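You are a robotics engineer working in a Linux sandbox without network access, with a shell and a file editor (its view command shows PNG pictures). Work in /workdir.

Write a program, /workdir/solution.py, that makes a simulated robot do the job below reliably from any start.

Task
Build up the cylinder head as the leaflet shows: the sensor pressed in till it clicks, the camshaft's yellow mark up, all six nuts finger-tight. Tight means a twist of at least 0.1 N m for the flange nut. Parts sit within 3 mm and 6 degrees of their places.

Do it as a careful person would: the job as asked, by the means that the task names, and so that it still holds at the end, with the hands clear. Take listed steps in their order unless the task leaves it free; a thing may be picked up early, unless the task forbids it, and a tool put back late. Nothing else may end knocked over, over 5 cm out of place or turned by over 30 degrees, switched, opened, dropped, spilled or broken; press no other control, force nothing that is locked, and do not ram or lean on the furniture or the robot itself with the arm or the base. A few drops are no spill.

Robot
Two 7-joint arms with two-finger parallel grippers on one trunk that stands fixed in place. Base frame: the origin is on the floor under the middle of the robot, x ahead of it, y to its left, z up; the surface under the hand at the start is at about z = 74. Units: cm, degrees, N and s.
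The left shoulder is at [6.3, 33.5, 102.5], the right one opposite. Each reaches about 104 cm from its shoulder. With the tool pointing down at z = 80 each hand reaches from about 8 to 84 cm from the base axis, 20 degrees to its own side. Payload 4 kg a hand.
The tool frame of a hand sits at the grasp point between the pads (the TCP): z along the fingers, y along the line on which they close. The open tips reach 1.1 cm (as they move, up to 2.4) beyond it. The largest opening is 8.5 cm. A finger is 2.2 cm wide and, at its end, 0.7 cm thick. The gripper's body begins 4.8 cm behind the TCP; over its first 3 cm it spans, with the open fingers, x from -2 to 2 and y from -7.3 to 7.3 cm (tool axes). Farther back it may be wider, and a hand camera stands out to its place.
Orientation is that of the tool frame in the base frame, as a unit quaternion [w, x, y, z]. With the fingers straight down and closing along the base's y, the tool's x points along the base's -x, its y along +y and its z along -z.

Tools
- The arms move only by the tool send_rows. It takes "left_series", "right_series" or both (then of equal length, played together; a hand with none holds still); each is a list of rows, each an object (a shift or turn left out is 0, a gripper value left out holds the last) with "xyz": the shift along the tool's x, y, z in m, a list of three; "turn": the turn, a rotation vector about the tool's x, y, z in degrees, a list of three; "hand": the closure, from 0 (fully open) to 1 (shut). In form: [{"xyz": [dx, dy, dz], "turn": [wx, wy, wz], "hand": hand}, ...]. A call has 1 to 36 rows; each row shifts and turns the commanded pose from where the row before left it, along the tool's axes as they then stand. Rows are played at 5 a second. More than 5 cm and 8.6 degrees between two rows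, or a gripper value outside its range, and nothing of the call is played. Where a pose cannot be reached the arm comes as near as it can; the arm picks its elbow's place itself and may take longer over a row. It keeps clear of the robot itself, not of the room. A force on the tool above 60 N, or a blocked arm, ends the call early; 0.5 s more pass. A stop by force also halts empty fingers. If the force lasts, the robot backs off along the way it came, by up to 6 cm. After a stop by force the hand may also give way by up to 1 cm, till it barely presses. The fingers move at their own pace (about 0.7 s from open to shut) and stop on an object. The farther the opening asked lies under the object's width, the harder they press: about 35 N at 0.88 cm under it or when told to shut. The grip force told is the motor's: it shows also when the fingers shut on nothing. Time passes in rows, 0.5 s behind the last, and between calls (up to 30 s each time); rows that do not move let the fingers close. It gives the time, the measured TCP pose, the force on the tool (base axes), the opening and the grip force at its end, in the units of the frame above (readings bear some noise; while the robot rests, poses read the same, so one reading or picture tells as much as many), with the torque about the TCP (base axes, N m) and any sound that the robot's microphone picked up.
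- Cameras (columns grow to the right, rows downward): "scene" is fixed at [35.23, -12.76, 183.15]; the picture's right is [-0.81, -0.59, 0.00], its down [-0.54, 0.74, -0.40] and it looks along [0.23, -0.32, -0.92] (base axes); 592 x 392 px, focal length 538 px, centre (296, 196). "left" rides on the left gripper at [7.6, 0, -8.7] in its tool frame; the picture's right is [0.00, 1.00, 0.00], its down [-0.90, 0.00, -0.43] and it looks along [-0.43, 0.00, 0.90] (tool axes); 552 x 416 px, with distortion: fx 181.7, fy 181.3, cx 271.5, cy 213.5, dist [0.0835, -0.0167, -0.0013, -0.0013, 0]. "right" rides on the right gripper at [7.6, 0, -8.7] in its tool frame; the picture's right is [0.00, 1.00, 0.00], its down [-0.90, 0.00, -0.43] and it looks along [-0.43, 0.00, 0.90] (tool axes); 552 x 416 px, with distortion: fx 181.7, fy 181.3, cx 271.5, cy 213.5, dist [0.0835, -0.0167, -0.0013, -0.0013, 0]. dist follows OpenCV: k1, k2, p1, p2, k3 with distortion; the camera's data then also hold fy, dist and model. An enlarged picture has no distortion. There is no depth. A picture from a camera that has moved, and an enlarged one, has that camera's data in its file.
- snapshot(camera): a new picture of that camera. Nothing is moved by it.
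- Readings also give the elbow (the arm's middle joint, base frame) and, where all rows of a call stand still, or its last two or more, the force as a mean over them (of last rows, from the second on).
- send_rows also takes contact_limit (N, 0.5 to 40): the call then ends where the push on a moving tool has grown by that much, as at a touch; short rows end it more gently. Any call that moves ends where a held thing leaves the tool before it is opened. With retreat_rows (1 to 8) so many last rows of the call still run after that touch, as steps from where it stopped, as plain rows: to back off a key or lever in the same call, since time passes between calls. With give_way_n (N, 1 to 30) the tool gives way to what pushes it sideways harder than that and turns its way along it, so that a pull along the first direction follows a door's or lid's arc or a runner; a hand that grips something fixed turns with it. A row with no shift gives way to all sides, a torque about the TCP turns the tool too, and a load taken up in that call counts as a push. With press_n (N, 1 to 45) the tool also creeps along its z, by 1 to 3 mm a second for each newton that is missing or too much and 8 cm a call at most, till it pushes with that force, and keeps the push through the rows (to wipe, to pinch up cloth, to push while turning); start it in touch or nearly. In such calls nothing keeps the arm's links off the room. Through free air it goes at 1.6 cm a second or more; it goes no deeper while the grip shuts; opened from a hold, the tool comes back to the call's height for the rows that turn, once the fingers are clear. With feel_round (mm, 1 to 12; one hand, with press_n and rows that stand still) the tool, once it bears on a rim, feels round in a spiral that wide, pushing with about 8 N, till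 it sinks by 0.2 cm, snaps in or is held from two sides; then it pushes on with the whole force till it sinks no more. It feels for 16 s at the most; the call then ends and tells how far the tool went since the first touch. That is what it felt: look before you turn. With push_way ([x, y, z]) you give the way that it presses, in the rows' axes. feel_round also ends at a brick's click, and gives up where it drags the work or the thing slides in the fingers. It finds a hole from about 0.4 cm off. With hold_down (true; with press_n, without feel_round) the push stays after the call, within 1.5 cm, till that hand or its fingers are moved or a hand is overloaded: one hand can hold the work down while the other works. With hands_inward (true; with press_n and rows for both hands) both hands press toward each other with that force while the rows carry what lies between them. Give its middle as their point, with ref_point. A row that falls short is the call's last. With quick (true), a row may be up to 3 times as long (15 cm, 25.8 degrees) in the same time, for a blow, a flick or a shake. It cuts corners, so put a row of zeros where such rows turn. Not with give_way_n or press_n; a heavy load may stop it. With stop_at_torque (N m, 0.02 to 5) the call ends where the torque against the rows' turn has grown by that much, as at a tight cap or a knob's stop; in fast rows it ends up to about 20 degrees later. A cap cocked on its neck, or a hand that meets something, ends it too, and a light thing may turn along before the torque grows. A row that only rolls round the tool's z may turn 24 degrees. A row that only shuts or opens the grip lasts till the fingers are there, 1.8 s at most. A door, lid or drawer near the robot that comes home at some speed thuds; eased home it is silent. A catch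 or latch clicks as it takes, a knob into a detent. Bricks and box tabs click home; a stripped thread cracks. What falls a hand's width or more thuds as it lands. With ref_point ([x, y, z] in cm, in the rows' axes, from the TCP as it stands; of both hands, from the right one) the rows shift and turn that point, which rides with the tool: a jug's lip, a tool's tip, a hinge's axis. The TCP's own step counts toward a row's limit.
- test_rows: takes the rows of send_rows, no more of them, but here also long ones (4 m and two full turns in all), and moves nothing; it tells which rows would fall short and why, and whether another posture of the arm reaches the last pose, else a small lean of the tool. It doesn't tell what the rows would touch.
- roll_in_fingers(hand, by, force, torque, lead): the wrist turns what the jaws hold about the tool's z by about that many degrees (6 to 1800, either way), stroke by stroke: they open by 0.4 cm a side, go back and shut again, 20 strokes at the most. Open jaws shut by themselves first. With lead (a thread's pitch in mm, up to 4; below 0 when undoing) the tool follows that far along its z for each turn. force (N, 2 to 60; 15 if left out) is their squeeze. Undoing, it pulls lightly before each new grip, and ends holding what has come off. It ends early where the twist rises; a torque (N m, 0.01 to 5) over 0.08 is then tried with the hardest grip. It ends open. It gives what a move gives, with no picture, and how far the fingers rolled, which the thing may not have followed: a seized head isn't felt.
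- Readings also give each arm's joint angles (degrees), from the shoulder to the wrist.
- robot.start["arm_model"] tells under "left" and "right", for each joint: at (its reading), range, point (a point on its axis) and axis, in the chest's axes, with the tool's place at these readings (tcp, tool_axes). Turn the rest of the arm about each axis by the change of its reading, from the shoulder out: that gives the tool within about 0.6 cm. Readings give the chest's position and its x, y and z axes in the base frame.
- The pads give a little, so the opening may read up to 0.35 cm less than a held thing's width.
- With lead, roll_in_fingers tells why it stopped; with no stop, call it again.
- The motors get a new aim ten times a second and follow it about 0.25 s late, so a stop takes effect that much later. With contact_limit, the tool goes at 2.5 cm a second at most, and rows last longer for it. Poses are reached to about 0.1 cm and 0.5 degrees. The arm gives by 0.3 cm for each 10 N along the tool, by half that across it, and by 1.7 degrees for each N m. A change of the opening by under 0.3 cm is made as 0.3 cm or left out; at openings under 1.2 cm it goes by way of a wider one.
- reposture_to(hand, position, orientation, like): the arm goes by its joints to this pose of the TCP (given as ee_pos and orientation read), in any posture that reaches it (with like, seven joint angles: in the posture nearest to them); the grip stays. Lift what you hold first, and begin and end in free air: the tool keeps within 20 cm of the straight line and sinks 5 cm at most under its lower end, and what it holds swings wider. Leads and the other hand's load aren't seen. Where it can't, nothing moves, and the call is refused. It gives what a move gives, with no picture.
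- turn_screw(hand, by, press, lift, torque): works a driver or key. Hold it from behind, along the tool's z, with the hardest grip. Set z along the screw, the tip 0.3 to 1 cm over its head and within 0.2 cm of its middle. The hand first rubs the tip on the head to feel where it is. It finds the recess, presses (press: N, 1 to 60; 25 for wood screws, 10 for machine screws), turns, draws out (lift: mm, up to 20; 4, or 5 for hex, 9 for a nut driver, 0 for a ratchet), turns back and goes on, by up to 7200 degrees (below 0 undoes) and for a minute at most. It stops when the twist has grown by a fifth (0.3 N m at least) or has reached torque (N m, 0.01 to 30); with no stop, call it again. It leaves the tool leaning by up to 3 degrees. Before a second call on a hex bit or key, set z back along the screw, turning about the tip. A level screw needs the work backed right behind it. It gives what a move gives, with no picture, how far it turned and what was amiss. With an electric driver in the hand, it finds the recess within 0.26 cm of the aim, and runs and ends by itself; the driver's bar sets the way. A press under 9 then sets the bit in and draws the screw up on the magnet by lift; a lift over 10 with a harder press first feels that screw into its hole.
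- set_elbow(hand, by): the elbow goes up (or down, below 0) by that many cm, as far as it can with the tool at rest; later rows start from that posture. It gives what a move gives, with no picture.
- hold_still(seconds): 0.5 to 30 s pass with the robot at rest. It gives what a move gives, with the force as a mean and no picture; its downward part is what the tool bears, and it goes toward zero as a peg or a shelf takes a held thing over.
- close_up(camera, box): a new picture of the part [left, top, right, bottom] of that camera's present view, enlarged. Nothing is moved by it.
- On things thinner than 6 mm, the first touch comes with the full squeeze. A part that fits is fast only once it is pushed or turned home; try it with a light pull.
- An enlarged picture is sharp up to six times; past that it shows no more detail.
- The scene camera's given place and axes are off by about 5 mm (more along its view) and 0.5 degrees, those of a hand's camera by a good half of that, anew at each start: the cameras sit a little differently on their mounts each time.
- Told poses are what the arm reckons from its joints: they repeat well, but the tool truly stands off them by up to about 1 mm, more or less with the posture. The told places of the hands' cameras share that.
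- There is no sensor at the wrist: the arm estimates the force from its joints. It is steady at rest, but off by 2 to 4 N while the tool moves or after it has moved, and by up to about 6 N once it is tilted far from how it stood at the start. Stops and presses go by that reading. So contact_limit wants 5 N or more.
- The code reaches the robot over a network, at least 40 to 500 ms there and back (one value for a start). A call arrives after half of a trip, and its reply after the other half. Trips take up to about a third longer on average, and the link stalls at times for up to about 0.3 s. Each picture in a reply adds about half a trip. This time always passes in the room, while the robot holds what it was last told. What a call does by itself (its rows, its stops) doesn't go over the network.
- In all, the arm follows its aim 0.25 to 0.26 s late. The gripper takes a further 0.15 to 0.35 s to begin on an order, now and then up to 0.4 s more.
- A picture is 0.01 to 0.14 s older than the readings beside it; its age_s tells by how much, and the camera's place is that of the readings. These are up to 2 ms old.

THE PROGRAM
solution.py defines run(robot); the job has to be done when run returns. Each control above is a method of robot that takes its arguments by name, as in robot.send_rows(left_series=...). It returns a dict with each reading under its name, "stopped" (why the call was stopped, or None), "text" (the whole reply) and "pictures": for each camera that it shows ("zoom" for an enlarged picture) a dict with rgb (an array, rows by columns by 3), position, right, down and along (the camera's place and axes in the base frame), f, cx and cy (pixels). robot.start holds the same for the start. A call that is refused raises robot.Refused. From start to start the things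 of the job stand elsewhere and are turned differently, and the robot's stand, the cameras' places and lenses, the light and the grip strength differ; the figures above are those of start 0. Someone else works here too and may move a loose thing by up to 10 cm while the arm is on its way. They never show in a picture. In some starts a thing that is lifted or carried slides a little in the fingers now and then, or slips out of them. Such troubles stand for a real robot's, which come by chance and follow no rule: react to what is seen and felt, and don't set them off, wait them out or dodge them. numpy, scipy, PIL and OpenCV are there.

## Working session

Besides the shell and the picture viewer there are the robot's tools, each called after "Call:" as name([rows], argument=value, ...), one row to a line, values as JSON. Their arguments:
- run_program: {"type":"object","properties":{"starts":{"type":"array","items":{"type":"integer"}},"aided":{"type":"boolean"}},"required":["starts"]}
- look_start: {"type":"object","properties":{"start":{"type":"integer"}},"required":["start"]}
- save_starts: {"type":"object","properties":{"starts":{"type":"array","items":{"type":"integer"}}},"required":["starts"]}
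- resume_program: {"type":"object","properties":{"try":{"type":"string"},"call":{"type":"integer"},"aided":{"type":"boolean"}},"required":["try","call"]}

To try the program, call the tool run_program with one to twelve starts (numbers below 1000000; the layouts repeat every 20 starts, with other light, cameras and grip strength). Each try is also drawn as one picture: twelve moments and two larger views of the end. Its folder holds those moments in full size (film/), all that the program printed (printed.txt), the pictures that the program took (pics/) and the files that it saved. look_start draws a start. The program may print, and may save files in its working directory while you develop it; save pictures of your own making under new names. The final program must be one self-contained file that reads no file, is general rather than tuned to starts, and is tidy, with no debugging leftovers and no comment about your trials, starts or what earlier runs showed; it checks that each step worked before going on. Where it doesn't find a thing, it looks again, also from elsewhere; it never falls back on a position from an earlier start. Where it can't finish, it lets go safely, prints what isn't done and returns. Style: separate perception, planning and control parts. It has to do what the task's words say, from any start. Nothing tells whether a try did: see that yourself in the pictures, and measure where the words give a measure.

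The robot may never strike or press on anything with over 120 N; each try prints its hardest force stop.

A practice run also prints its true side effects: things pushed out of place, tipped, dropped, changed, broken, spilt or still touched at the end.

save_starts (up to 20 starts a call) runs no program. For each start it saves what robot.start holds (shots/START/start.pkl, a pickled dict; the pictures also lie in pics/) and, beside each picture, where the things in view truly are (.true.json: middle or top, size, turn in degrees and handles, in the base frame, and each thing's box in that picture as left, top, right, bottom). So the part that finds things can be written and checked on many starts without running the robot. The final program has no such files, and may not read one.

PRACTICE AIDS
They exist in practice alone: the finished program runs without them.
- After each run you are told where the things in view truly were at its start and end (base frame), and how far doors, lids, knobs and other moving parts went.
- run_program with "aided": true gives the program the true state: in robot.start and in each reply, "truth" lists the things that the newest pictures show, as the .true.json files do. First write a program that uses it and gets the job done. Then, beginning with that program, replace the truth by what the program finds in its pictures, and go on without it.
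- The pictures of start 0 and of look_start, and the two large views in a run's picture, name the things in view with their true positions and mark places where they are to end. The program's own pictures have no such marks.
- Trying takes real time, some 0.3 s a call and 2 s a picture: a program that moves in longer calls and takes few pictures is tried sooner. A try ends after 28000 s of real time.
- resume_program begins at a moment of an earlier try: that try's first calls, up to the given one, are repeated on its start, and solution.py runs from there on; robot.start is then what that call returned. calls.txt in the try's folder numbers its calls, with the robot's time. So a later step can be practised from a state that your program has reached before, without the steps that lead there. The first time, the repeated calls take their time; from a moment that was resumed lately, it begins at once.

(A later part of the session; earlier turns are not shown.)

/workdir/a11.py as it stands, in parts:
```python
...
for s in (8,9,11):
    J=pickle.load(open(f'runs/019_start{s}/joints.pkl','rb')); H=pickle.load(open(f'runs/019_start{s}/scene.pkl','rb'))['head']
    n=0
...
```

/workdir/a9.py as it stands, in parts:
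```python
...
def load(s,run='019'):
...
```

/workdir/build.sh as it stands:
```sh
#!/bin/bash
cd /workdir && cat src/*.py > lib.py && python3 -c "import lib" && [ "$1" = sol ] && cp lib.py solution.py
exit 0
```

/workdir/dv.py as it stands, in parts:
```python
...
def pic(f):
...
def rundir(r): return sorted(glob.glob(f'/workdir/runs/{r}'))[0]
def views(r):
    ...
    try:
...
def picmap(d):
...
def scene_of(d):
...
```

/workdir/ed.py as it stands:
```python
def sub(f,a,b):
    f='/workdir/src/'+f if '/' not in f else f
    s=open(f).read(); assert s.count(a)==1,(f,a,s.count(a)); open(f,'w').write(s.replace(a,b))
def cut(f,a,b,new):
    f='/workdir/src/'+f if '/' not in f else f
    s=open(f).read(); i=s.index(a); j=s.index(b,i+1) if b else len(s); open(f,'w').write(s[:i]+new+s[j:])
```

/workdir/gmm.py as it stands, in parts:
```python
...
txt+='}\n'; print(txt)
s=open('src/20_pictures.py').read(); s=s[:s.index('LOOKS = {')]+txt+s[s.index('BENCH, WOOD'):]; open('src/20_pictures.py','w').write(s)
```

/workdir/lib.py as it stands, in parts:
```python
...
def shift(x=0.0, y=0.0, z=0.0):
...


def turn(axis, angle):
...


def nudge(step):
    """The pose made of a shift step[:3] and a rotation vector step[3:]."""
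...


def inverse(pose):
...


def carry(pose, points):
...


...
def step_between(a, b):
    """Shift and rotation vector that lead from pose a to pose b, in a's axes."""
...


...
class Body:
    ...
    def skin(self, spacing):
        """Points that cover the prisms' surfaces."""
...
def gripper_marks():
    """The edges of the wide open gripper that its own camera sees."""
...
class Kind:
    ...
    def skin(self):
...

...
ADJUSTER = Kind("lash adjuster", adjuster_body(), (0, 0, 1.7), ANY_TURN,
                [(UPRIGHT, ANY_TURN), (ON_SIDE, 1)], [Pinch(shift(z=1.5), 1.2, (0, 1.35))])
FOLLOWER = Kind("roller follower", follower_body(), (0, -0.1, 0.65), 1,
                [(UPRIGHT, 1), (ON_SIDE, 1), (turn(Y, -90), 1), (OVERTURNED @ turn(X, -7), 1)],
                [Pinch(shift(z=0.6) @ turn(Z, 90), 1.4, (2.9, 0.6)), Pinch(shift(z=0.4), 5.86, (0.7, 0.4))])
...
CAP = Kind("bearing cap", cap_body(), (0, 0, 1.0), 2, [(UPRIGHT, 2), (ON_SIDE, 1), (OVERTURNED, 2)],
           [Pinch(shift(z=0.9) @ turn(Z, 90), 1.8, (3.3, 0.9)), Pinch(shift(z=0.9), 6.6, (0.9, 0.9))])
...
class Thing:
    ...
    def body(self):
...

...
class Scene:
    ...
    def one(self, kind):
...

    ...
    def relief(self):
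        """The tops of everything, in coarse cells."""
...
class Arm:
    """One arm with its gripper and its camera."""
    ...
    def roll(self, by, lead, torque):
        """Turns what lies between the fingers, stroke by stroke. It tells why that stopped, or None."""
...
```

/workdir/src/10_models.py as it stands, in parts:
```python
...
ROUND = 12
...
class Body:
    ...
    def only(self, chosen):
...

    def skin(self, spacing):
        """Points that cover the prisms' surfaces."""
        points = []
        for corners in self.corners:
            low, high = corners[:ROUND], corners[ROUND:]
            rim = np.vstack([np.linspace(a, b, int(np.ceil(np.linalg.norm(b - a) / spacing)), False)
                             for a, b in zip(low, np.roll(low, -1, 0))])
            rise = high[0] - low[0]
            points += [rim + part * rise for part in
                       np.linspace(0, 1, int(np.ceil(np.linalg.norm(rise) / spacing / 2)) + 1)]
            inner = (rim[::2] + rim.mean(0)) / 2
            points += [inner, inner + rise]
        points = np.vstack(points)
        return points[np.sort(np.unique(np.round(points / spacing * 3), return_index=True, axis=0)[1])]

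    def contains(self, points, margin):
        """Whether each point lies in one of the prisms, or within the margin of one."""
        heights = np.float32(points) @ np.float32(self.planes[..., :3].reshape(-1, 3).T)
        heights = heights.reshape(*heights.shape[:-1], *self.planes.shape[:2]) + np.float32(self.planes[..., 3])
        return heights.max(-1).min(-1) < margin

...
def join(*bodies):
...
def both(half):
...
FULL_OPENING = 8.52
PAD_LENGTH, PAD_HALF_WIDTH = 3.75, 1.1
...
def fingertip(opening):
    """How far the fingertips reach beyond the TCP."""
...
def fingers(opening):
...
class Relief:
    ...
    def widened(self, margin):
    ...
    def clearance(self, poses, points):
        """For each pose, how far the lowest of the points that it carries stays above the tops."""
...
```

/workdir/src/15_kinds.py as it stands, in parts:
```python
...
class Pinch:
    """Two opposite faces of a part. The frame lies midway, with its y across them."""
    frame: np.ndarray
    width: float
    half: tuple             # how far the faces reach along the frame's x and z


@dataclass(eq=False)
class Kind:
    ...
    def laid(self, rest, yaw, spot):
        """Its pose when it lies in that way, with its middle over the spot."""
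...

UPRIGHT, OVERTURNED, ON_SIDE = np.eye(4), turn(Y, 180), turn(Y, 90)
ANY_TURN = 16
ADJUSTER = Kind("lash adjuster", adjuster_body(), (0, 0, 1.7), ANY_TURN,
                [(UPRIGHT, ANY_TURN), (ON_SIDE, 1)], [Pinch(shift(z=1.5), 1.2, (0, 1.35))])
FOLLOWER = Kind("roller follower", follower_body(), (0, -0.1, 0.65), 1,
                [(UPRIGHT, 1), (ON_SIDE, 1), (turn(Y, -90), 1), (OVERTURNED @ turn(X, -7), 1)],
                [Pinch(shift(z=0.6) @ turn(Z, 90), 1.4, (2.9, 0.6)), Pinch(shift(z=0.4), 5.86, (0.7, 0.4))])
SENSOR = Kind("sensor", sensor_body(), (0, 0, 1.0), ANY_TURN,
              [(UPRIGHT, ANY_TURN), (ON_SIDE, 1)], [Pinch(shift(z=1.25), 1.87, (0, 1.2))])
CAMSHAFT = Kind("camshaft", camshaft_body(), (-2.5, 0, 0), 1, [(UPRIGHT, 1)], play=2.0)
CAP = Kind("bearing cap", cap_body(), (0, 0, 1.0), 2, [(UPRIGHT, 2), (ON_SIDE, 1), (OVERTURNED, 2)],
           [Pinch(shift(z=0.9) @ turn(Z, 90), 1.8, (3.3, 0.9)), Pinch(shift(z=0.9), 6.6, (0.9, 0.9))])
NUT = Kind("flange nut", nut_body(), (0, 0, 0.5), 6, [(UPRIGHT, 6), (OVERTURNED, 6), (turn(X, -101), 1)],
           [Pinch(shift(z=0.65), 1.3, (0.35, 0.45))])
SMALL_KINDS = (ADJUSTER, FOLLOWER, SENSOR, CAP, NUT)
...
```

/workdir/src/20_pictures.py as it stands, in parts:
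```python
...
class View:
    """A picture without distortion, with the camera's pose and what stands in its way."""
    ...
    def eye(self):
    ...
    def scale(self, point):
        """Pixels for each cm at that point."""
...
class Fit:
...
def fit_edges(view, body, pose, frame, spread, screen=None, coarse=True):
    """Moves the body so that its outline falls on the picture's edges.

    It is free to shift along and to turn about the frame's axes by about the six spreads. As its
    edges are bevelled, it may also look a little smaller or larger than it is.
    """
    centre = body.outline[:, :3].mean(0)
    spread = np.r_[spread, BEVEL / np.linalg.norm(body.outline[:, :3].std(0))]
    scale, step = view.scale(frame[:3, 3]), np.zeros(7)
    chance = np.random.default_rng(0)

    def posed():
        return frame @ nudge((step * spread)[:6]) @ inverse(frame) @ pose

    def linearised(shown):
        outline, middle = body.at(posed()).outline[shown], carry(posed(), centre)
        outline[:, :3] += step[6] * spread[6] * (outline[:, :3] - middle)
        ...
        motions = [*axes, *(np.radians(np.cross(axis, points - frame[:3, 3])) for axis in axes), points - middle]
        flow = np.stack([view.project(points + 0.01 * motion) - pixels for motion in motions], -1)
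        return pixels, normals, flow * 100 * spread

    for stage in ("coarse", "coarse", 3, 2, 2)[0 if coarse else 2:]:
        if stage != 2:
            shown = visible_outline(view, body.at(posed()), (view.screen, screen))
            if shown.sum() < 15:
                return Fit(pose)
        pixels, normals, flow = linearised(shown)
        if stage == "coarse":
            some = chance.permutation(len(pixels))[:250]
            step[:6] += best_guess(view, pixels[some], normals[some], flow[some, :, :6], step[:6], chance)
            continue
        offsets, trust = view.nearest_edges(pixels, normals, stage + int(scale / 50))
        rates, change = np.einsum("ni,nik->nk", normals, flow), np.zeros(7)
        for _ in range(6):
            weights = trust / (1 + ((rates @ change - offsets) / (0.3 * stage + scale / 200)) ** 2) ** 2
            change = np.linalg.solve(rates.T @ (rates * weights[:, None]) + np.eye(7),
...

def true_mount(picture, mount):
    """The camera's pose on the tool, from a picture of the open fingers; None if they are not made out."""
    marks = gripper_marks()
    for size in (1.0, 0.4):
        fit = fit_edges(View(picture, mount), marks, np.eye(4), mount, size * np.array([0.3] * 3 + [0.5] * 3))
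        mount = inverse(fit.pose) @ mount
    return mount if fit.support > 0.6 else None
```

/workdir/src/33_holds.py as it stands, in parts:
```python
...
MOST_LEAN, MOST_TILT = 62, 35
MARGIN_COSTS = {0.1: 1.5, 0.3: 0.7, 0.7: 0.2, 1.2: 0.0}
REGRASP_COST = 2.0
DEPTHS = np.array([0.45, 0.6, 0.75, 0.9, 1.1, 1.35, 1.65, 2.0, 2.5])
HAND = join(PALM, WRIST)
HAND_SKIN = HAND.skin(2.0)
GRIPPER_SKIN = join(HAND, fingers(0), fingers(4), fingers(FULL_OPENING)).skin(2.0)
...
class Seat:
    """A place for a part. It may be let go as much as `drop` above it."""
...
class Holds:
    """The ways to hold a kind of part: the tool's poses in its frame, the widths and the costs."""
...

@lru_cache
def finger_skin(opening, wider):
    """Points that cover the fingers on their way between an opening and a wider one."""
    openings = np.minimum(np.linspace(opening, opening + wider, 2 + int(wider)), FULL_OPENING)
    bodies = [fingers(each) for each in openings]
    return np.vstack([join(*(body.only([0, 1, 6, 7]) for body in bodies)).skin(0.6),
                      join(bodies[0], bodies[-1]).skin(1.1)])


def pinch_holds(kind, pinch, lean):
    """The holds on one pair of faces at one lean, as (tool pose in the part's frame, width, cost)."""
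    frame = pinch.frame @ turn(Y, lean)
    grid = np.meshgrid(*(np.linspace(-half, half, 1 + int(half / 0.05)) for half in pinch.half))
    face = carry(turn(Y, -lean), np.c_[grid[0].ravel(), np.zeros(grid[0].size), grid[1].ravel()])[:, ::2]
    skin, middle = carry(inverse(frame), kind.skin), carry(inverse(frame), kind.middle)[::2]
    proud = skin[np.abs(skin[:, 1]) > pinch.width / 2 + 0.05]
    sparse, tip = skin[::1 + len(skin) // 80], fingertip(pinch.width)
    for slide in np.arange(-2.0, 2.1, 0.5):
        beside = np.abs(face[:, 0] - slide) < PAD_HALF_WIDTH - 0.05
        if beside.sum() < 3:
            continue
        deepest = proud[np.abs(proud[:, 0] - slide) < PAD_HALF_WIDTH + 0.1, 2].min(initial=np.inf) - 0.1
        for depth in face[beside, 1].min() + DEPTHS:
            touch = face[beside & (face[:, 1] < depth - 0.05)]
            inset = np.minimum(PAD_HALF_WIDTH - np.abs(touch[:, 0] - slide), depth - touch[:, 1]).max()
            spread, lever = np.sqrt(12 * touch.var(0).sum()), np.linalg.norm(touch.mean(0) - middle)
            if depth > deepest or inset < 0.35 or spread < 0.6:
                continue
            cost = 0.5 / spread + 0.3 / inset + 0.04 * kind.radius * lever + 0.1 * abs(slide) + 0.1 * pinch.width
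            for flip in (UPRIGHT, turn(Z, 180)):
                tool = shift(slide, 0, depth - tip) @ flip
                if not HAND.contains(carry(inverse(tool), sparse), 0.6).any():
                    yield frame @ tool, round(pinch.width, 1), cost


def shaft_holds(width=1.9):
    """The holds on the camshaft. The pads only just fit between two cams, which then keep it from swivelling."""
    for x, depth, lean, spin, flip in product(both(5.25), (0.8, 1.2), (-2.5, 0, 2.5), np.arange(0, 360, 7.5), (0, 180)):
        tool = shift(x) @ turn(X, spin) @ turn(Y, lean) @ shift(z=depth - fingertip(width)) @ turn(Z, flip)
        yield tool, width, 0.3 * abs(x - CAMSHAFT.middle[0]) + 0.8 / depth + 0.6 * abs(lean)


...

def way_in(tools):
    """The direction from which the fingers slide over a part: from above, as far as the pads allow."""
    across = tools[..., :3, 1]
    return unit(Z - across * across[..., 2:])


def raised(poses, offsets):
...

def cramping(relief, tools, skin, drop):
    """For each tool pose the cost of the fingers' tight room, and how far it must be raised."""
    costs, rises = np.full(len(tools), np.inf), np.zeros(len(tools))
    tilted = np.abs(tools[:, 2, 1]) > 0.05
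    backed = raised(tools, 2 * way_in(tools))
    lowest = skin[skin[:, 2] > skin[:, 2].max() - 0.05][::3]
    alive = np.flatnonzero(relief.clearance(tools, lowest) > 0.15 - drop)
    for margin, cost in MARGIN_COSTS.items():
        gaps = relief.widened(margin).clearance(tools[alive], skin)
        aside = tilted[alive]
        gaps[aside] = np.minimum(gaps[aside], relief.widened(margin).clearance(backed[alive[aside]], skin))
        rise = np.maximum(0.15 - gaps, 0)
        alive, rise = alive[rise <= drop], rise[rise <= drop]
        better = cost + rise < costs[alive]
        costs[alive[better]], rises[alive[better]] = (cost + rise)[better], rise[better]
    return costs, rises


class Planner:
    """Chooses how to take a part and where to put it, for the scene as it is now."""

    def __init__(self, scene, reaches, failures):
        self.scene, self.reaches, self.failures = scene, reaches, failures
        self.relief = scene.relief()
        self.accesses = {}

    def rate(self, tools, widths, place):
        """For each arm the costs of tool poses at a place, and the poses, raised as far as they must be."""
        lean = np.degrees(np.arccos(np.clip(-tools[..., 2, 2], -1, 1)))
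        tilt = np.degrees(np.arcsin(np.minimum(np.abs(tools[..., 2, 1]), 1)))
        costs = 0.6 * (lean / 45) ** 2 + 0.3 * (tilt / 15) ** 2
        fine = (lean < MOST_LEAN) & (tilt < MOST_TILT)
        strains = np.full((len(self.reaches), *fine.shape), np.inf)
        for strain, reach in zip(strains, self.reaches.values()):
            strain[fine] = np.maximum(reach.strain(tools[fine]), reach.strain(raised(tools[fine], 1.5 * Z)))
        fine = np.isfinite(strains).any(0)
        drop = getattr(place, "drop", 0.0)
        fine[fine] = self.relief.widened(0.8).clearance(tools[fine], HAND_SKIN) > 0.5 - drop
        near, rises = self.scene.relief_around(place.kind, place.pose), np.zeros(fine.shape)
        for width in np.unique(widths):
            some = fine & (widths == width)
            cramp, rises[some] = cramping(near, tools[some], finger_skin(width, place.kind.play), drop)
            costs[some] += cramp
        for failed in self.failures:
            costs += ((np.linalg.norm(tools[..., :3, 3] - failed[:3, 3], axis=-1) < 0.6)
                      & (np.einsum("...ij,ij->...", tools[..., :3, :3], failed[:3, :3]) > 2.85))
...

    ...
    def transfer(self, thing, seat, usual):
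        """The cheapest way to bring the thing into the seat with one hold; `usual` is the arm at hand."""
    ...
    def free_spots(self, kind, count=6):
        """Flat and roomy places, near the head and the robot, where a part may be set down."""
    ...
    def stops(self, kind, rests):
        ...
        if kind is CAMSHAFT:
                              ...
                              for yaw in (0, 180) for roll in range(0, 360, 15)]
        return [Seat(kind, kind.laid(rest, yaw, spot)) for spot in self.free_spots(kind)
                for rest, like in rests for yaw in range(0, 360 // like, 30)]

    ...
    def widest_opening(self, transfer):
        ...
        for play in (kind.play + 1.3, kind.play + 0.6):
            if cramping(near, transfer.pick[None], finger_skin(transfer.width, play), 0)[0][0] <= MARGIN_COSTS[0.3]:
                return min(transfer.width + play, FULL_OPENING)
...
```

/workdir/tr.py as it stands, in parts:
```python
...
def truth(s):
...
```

View /workdir/v/a.png

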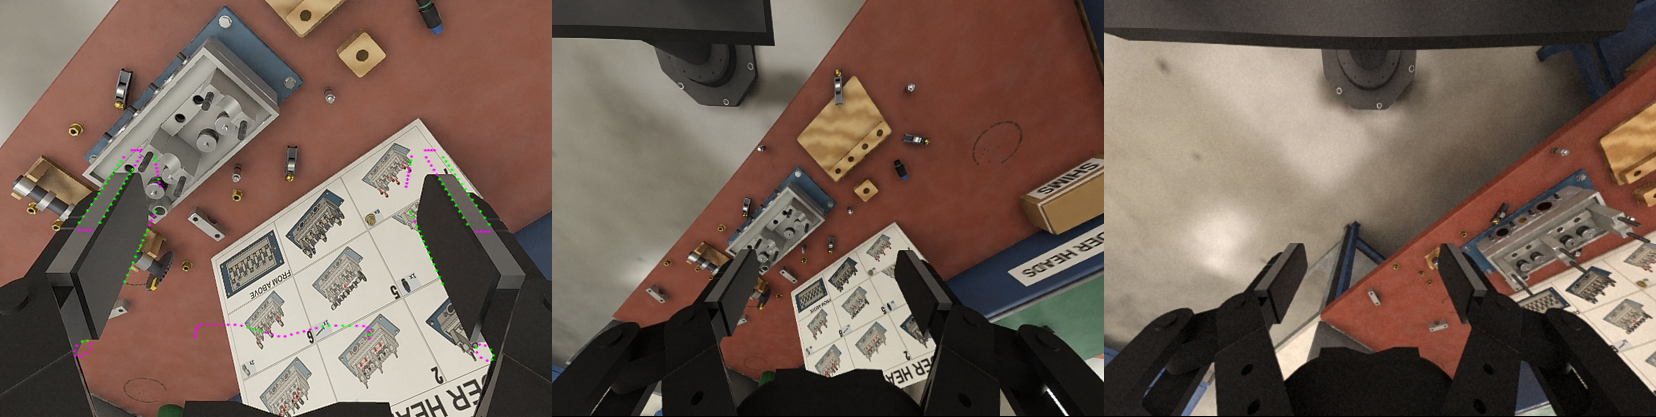

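```bash
cd /workdir; export OMP_NUM_THREADS=1; python3 - <<'E'
from ed import *
sub('20_pictures.py','scale, step = view.scale(frame[:3, 3]), np.zeros(7)','scale, step = view.scale(carry(pose, centre)), np.zeros(7)')
cut('20_pictures.py','def true_mount',None,'''def true_mount(picture, mount):
    """The camera's pose on the tool, from a picture of the open fingers; None if they are not made out."""
    marks, view, fit = gripper_marks(), View(picture, mount), Fit(np.eye(4))
    for ahead in (0, -0.6, 0.6, -1.2, 1.2):
        pose = shift(*ahead * mount[:3, 2])
        for size in (1.0, 0.5, 0.3):
            trial = fit_edges(view, marks, pose, mount, size * np.array([0.3, 0.3, 0.3, 0.5, 0.5, 0.5]))
            pose, fit = trial.pose, max(fit, trial, key=lambda fit: fit.support)
    return inverse(fit.pose) @ mount if fit.support > 0.7 else None
''')
E
./build.sh; cat > a10.py <<'E'
from dv import *
np.set_printoptions(suppress=True,precision=2,linewidth=200)
rg=np.random.default_rng(1)
for s in (5,1,2,8,9,11,13,14,15,19):
    d=rundir(f'019_start{s}'); st=pickle.load(open(d+'/start.pkl','rb')); pm=picmap(d); ns=sorted(pm)[:2]; L=views(f'019_start{s}')
    for side,n in zip(('left','right'),ns):
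        class Rb: start=st
        a=Arm(Rb,side); p=pic(pm[n]); t=time.time(); m=true_mount(p,a.told_mount); t=time.time()-t
        if m is None: print(s,side,None); continue
        v=View(p,m); f=fit_edges(v,gripper_marks(),np.eye(4),m,[1e-3]*6,coarse=False)
        E=[]
        for k in range(4):
            m2=true_mount(p,m@nudge(rg.standard_normal(6)*[.35,.35,.6,.4,.4,.4])); E.append(step_between(m,m2) if m2 is not None else np.full(6,9))
        print(s,side,step_between(a.told_mount,m),round(f.support,2),round(t,1),'worst',np.abs(E).max(0))
E
python3 a10.py
```

```text
5 left [-0.16 -0.22  0.77  0.27 -0.26 -0.22] 0.96 0.3 worst [0.   0.01 0.01 0.05 0.01 0.01]
5 right [ 0.25  0.11  0.3   0.11  0.03 -0.2 ] 0.99 0.3 worst [0.   0.01 0.02 0.04 0.01 0.01]
1 left [ 0.12 -0.01 -0.24  0.02 -0.35 -0.11] 0.98 0.3 worst [0.   0.   0.01 0.01 0.02 0.01]
1 right [ 0.13 -0.23  0.03 -0.04  0.2   0.08] 0.95 0.3 worst [0.   0.   0.01 0.02 0.01 0.03]
2 left [-0.02  0.16 -0.21  0.29  0.04 -0.04] 0.99 0.3 worst [0.   0.   0.03 0.04 0.   0.01]
2 right [-0.02 -0.01 -0.27 -0.17  0.08 -0.09] 0.96 0.3 worst [0.   0.01 0.01 0.04 0.   0.01]
8 left [-0.03  0.1  -0.22 -0.02 -0.13 -0.26] 1.0 0.3 worst [0.   0.   0.01 0.02 0.01 0.01]
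8 right [-0.    0.25 -0.03 -0.08 -0.09  0.  ] 0.99 0.2 worst [0.   0.   0.   0.01 0.   0.01]
9 left [ 0.19  0.02 -0.03  0.12  0.11  0.05] 0.99 0.2 worst [0.   0.01 0.02 0.09 0.02 0.01]
9 right [ 0.11  0.13  0.13  0.16 -0.09  0.47] 0.98 0.2 worst [0.   0.   0.   0.02 0.01 0.02]
11 left [ 0.13  0.25  0.29  0.08  0.15 -0.07] 0.99 0.3 worst [0.   0.   0.01 0.03 0.01 0.01]
11 right [ 0.2  -0.03 -0.16 -0.04  0.08 -0.15] 0.99 0.3 worst [0.   0.   0.01 0.02 0.01 0.01]
13 left [-0.16 -0.05 -0.04 -0.24  0.02 -0.33] 0.98 0.3 worst [0.   0.01 0.01 0.03 0.01 0.01]
13 right [ 0.18  0.01  0.23 -0.41 -0.16  0.2 ] 0.99 0.2 worst [0.   0.01 0.01 0.1  0.01 0.02]
14 left [-0.04  0.09  0.45  0.13 -0.14  0.06] 0.99 0.2 worst [0.   0.   0.01 0.02 0.01 0.01]
14 right [ 0.1  -0.16 -0.57 -0.21 -0.04  0.22] 0.97 0.3 worst [0.01 0.01 0.01 0.05 0.02 0.03]
15 left [-0.21  0.2   0.21 -0.09 -0.07  0.12] 0.97 0.3 worst [0.   0.   0.01 0.04 0.01 0.01]
15 right [-0.12  0.15 -0.27 -0.04 -0.25  0.09] 0.98 0.2 worst [0.   0.   0.01 0.01 0.01 0.  ]
19 left [-0.11  0.39 -0.28 -0.1  -0.06  0.06] 0.99 0.3 worst [0.   0.   0.   0.01 0.01 0.01]
19 right [-0.01 -0.22  0.03 -0.05 -0.18  0.34] 0.96 0.2 worst [0.   0.01 0.   0.04 0.01 0.01]
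```

```bash
cd /workdir; export OMP_NUM_THREADS=1; python3 - <<'E'
from ed import *
sub('20_pictures.py','''    scale, step = view.scale(carry(pose, centre)), np.zeros(7)
    chance = np.random.default_rng(0)
''','''    step, chance = np.zeros(7), np.random.default_rng(0)
''')
sub('20_pictures.py','''                return Fit(pose)
        pixels''','''                return Fit(pose)
            scale = view.scale(carry(posed(), body.outline[shown, :3].mean(0)))
        pixels''')
E
./build.sh
grep -B6 -A6 "not where it was" runs/019_start14/log.txt | cut -c1-200
cat > a10.py <<'E'
from dv import *
from tr import truth
np.set_printoptions(suppress=True,precision=2,linewidth=200)
for s in (1,2,8,9,11,13,14,15,19):
    sc=scene_of(pickle.load(open(f'runs/019_start{s}/scene.pkl','rb'))); T=truth(s); good=[];bad=[]
    for t in sc.loose:
        if t.kind in(ADJUSTER,FOLLOWER,CAP):
            d=min(np.linalg.norm(np.subtract(x['centre'],t.middle)) for x in T if x['name']==t.kind.name)
            (good if d<.6 else bad).append(round(float(t.support),2))
    print(s,sorted(good)[:4],len(good),'bad',sorted(bad))
E
python3 a10.py
```

```text
[ 222  378.6]   seated s 0.78 [-0.0, 0.01, -0.01, -0.01, -0.01, -0.01]
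[ 224  382.4]   head s 0.79 751 [-0.0, 0.01, 0.01, -0.01, 0.0, 0.08]
[ 224  382.4]   seated s 0.71 [0.02, 0.01, 0.03, 0.13, -0.02, 0.01]
[ 226  387.3]   looked follower[-9.98, 15.98, 0.65] up[0.0, -0.0, 1.0] s0.81 => ['follower[-10.01, 16.01, 0.65] up[-0.0, 0.0, 1.0] s0.81']
[ 226  387.3] TAKE r follower[-10.01, 16.01, 0.65] up[-0.0, 0.0, 1.0] s0.81 cost 1.69 w 5.9 lean 0 0 hold [-0.5, -0.0, 2.14] -> [3.5, 0.0, 8.2]
[ 228  391.3]   lying None s 0.0 239
[ 228  391.3] TROUBLE take the roller follower is not where it was
[ 231  396.1]   backed off [-10.25, 16.4, 9.13] load False
[ 235  398.8]   swept [-10.28, 16.43] ['follower[-2.83, 11.32, 0.64] up[-0.0, 0.0, 1.0] s0.72']
[ 237  404.5]   head s 0.79 671 [-0.02, -0.03, 0.01, -0.0, -0.0, 0.01]
[ 237  404.5]   seated s 0.82 [-0.01, -0.01, -0.01, 0.12, 0.05, -0.01]
[ 239  408.2]   head s 0.74 936 [0.03, -0.02, 0.01, 0.0, 0.0, -0.01]
[ 239  408.2]   seated s 0.8 [-0.0, 0.01, -0.02, -0.01, -0.12, -0.0]
1 [0.5, 0.56, 0.7, 0.76] 11 bad []
2 [0.6, 0.62, 0.66, 0.67] 11 bad []
8 [0.73, 0.75, 0.75, 0.76] 11 bad [0.39]
9 [0.63, 0.7, 0.7, 0.79] 9 bad [0.52, 0.58]
11 [0.75, 0.76, 0.78, 0.78] 11 bad [0.39, 0.45, 0.46, 0.48, 0.48, 0.5, 0.51]
13 [0.73, 0.74, 0.75, 0.77] 11 bad []
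14 [0.67, 0.67, 0.68, 0.78] 11 bad []
15 [0.62, 0.73, 0.78, 0.78] 11 bad [0.38, 0.39, 0.76]
19 [0.65, 0.73, 0.73, 0.78] 10 bad [0.39, 0.39, 0.64]
```

```bash
cd /workdir; export OMP_NUM_THREADS=1; cp -r src src_v2
python3 - <<'E'
from ed import *
cut('10_models.py','    def skin(self, spacing)','    def contains','''    def skin(self, spacing):
        """Points that cover the prisms' surfaces."""
        def steps(length):
            return np.linspace(0, 1, int(np.ceil(length / spacing)) + 1)

        points = []
        for corners in self.corners:
            low, rise = corners[:ROUND], corners[ROUND] - corners[0]
            rim = np.vstack([a + np.outer(steps(np.linalg.norm(b - a)), b - a) for a, b in zip(low, np.roll(low, -1, 0))])
            spokes = rim - rim.mean(0)
            end = np.vstack([rim - part * spokes for part in steps(np.linalg.norm(spokes, axis=1).min())])
            points += [*(rim + part * rise for part in steps(np.linalg.norm(rise))), end, end + rise]
        points = np.vstack(points)
        points = points[~self.contains(points, -0.05)]
        return points[np.sort(np.unique(np.round(points / spacing * 2), return_index=True, axis=0)[1])]

''')
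sub('15_kinds.py','''    half: tuple             # how far the faces reach along the frame's x and z
''','''    half: tuple             # how far the faces reach along the frame's x and z
    sweep: float = 360.0    # the leans about its y that differ from each other
''')
sub('15_kinds.py','''[Pinch(shift(z=1.5), 1.2, (0, 1.35))])''','''
                [Pinch(shift(z=1.5), 1.2, (0, 1.35), 181), Pinch(shift(z=1.85) @ ENDWAYS, 3.5, (0.2, 0.2), 20)])''')
sub('15_kinds.py','''(ON_SIDE, 1)], 
                [Pinch(shift(z=1.5)''','''(ON_SIDE, 1)],
                [Pinch(shift(z=1.5)''')
sub('15_kinds.py','''Pinch(shift(z=0.4), 5.86, (0.7, 0.4))])''','''Pinch(shift(z=0.4), 5.86, (0.7, 0.4)),
                 Pinch(shift(z=0.86) @ ENDWAYS, 1.72, (0.46, 0))])''')
sub('15_kinds.py',''' [Pinch(shift(z=1.25), 1.87, (0, 1.2))])''','''
              [Pinch(shift(z=1.25), 1.87, (0, 1.2), 181), Pinch(shift(z=0.97) @ ENDWAYS, 5.18, (0.4, 0.4), 20)])''')
sub('15_kinds.py','''1.8, (3.3, 0.9)), Pinch(shift(z=0.9), 6.6, (0.9, 0.9))])''','''1.8, (3.3, 0.9), 181), Pinch(shift(z=0.9), 6.6, (0.9, 0.9), 181)])''')
sub('15_kinds.py','''[Pinch(shift(z=0.65), 1.3, (0.35, 0.45))])''','''[Pinch(shift(z=0.65), 1.3, (0.35, 0.45), 181), Pinch(shift(z=0.1) @ turn(Z, 90), 1.69, (0.1, 0.1), 181)])''')
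sub('15_kinds.py','''UPRIGHT, OVERTURNED, ON_SIDE = np.eye(4), turn(Y, 180), turn(Y, 90)''','''UPRIGHT, OVERTURNED, ON_SIDE, ENDWAYS = np.eye(4), turn(Y, 180), turn(Y, 90), turn(X, 90)''')

sub('33_holds.py','''MARGIN_COSTS = {0.1: 1.5, 0.3: 0.7, 0.7: 0.2, 1.2: 0.0}
REGRASP_COST = 2.0
DEPTHS = np.array([0.45, 0.6, 0.75, 0.9, 1.1, 1.35, 1.65, 2.0, 2.5])
''','''GOOD_GAP, LEAST_GAP = 0.2, 0.04     # between the fingers and what lies under them
REGRASP_COST = 2.0
DEPTHS = np.array([0.45, 0.65, 0.9, 1.2, 1.6, 2.0, 2.5])
LEANS = np.union1d(np.arange(0, 360, 15), np.add.outer(range(0, 360, 90), (7.5, 82.5)))
''')
cut('33_holds.py','@lru_cache\ndef finger_skin','def shaft_holds','''@lru_cache
def finger_rooms(opening, wider):
    """Ever more room for the fingers on their way from an opening to a wider one.

    Each step is (points that cover a part of them, the margin beside these, the cost of no more room).
    """
    bodies = [fingers(each) for each in np.minimum(np.linspace(opening, opening + wider, 2 + int(wider)), FULL_OPENING)]
    is_tip = np.arange(12) % 6 < 2
    tips, links = join(*(body.only(is_tip) for body in bodies)), join(bodies[0].only(~is_tip), bodies[-1].only(~is_tip))
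    corners, tips, links = np.unique(tips.points, axis=0), tips.skin(0.6), links.skin(1.1)
    return ((corners, 0.1, np.inf), (tips, 0.1, np.inf), (links, 0.6, 2.5), (tips, 0.3, 0.8), (tips, 0.7, 0.25),
            (np.vstack([corners, links[::2]]), 1.2, 0.0))


def pinch_holds(kind, pinch, lean):
    """The holds on one pair of faces at one lean, as (tool pose in the part's frame, width, cost)."""
    frame = pinch.frame @ turn(Y, lean)
    grid = np.meshgrid(*(np.linspace(-half, half, 1 + int(half / 0.04)) for half in pinch.half))
    face = carry(turn(Y, -lean), np.c_[grid[0].ravel(), np.zeros(grid[0].size), grid[1].ravel()])[:, ::2]
    skin, middle = carry(inverse(frame), kind.skin), carry(inverse(frame), kind.middle)[::2]
    proud = skin[np.abs(skin[:, 1]) > pinch.width / 2 + 0.05]
    downs = np.array([-(rest @ turn(Z, spin) @ frame)[2, :3] for rest, _ in kind.rests for spin in (0, 180)[:kind.turns]])
    downs = downs[(downs[:, 2] > 0.45) & (np.abs(downs[:, 1]) < 0.01)]
    sparse, tip = skin[::1 + len(skin) // 80], fingertip(pinch.width)
    for slide in np.arange(-2.0, 2.1, 0.5):
        beside = np.abs(face[:, 0] - slide) < PAD_HALF_WIDTH - 0.05
        if beside.sum() < 3:
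            continue
        deepest = proud[np.abs(proud[:, 0] - slide) < PAD_HALF_WIDTH + 0.1, 2].min(initial=np.inf) - 0.1
        grazing = ((skin @ downs.T).max(0) - 0.09 - slide * downs[:, 0] - PAD_HALF_WIDTH * np.abs(downs[:, 0])) / downs[:, 2]
        for depth in np.union1d(face[beside, 1].min() + DEPTHS, grazing.round(2)):
            touch = face[beside & (face[:, 1] < depth - 0.05) & (face[:, 1] > depth - PAD_LENGTH)]
            if depth > deepest or len(touch) < 3:
                continue
            inset = np.minimum(PAD_HALF_WIDTH - np.abs(touch[:, 0] - slide), depth - touch[:, 1]).max()
            spread, lever = np.sqrt(12 * touch.var(0).sum()), np.linalg.norm(touch.mean(0) - middle)
            tool = shift(slide, 0, depth - tip)
            if inset < 0.3 or spread < 0.25 or HAND.contains(carry(inverse(tool), sparse), 0.6).any():
                continue
            yield (frame @ tool, round(pinch.width, 1),
                   0.5 / spread + 0.3 / inset + 0.04 * kind.radius * lever + 0.1 * abs(slide) + 0.1 * pinch.width)


''')
sub('33_holds.py','''    for x, depth, lean, spin, flip in product(both(5.25), (0.8, 1.2), (-2.5, 0, 2.5), np.arange(0, 360, 7.5), (0, 180)):
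        tool = shift(x) @ turn(X, spin) @ turn(Y, lean) @ shift(z=depth - fingertip(width)) @ turn(Z, flip)
''','''    for x, depth, lean, spin in product(both(5.25), (0.8, 1.2), (-2.5, 0, 2.5), np.arange(0, 360, 7.5)):
        tool = shift(x) @ turn(X, spin) @ turn(Y, lean) @ shift(z=depth - fingertip(width))
''')
cut('33_holds.py','@lru_cache\ndef holds_on','def way_in','''@lru_cache
def holds_on(kind):
    """All holds on a kind of part, in pairs: the second of each has the camera on the other side."""
    found = shaft_holds() if kind is CAMSHAFT else (
        hold for pinch in kind.pinches for lean in LEANS[LEANS < pinch.sweep] for hold in pinch_holds(kind, pinch, lean))
    pairs = [(tool @ flip, width, cost) for tool, width, cost in found for flip in (UPRIGHT, turn(Z, 180))]
    return Holds(*map(np.array, zip(*pairs)))


''')
cut('33_holds.py','def cramping','class Planner','''def cramping(relief, tools, rooms, drop):
    """For each tool pose the cost of the fingers' tight room, and how far it must be raised."""
    costs, rises = np.full(len(tools), np.inf), np.zeros(len(tools))
    tilted, backed = np.abs(tools[:, 2, 1]) > 0.05, raised(tools, 2 * way_in(tools))
    alive, gaps = np.arange(len(tools)), np.full(len(tools), GOOD_GAP)
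    for skin, margin, cost in rooms:
        tops, aside = relief.widened(margin), tilted[alive]
        gaps = np.minimum(gaps, tops.clearance(tools[alive], skin))
        gaps[aside] = np.minimum(gaps[aside], tops.clearance(backed[alive[aside]], skin))
        alive, gaps = alive[gaps + drop > LEAST_GAP], gaps[gaps + drop > LEAST_GAP]
        rise = np.minimum(GOOD_GAP - gaps, drop)
        total = cost + rise + 2 * (GOOD_GAP - gaps - rise)
        better = total < costs[alive]
        costs[alive[better]], rises[alive[better]] = total[better], rise[better]
    return costs, rises


''')
sub('33_holds.py','''            cramp, rises[some] = cramping(near, tools[some], finger_skin(width, place.kind.play), drop)
            costs[some] += cramp
''','''            alike = np.c_[tools[some][:, :3, 2:].reshape(-1, 6), np.abs(tools[some][:, :3, 1])].round(3)
            _, first, index = np.unique(alike, axis=0, return_index=True, return_inverse=True)
            cramp, rise = cramping(near, tools[some][first], finger_rooms(width, place.kind.play), drop)
            costs[some], rises[some] = costs[some] + cramp[index.ravel()], rise[index.ravel()]
''')
sub('33_holds.py','''        return [Seat(kind, kind.laid(rest, yaw, spot)) for spot in self.free_spots(kind)
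''','''        return [Seat(kind, kind.laid(rest, yaw, spot), 0.6 * (kind.turns < ANY_TURN)) for spot in self.free_spots(kind)
''')
sub('33_holds.py','''cramping(near, transfer.pick[None], finger_skin(transfer.width, play), 0)[0][0] <= MARGIN_COSTS[0.3]:''','''cramping(near, transfer.pick[None], finger_rooms(transfer.width, play), 0)[0][0] < 1.5:''')
E
./build.sh; cat > t5.py <<'E'
from dv import *
np.set_printoptions(suppress=True,precision=2,linewidth=200)
for k in (*SMALL_KINDS,CAMSHAFT):
    t=time.time(); h=holds_on(k); print(k.name,len(k.skin),{float(w):int((h.widths==w).sum()) for w in np.unique(h.widths)},round(time.time()-t,1),h.costs.min().round(2),h.costs.max().round(2),[len(r[0]) for r in finger_rooms(h.widths[0],k.play)],len(HAND_SKIN),len(GRIPPER_SKIN))
E
python3 t5.py
```

```text
lash adjuster 165 {1.2: 1574, 3.5: 206} 0.1 0.59 2.49 [64, 384, 520, 384, 384, 324] 683 969
roller follower 354 {1.4: 3870, 1.7: 2044, 5.9: 2930} 0.8 0.6 2.82 [64, 382, 516, 382, 382, 322] 683 969
sensor 216 {1.9: 1486, 5.2: 210} 0.1 0.69 3.14 [64, 383, 506, 383, 383, 317] 683 969
bearing cap 308 {1.8: 2164, 6.6: 2056} 0.4 0.64 3.04 [64, 372, 494, 372, 372, 311] 683 969
flange nut 76 {1.3: 174, 1.7: 786} 0.1 1.1 2.46 [64, 383, 516, 383, 383, 322] 683 969
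camshaft 2593 {1.9: 1152} 0.1 1.49 4.82 [128, 549, 562, 549, 549, 409] 683 969
```

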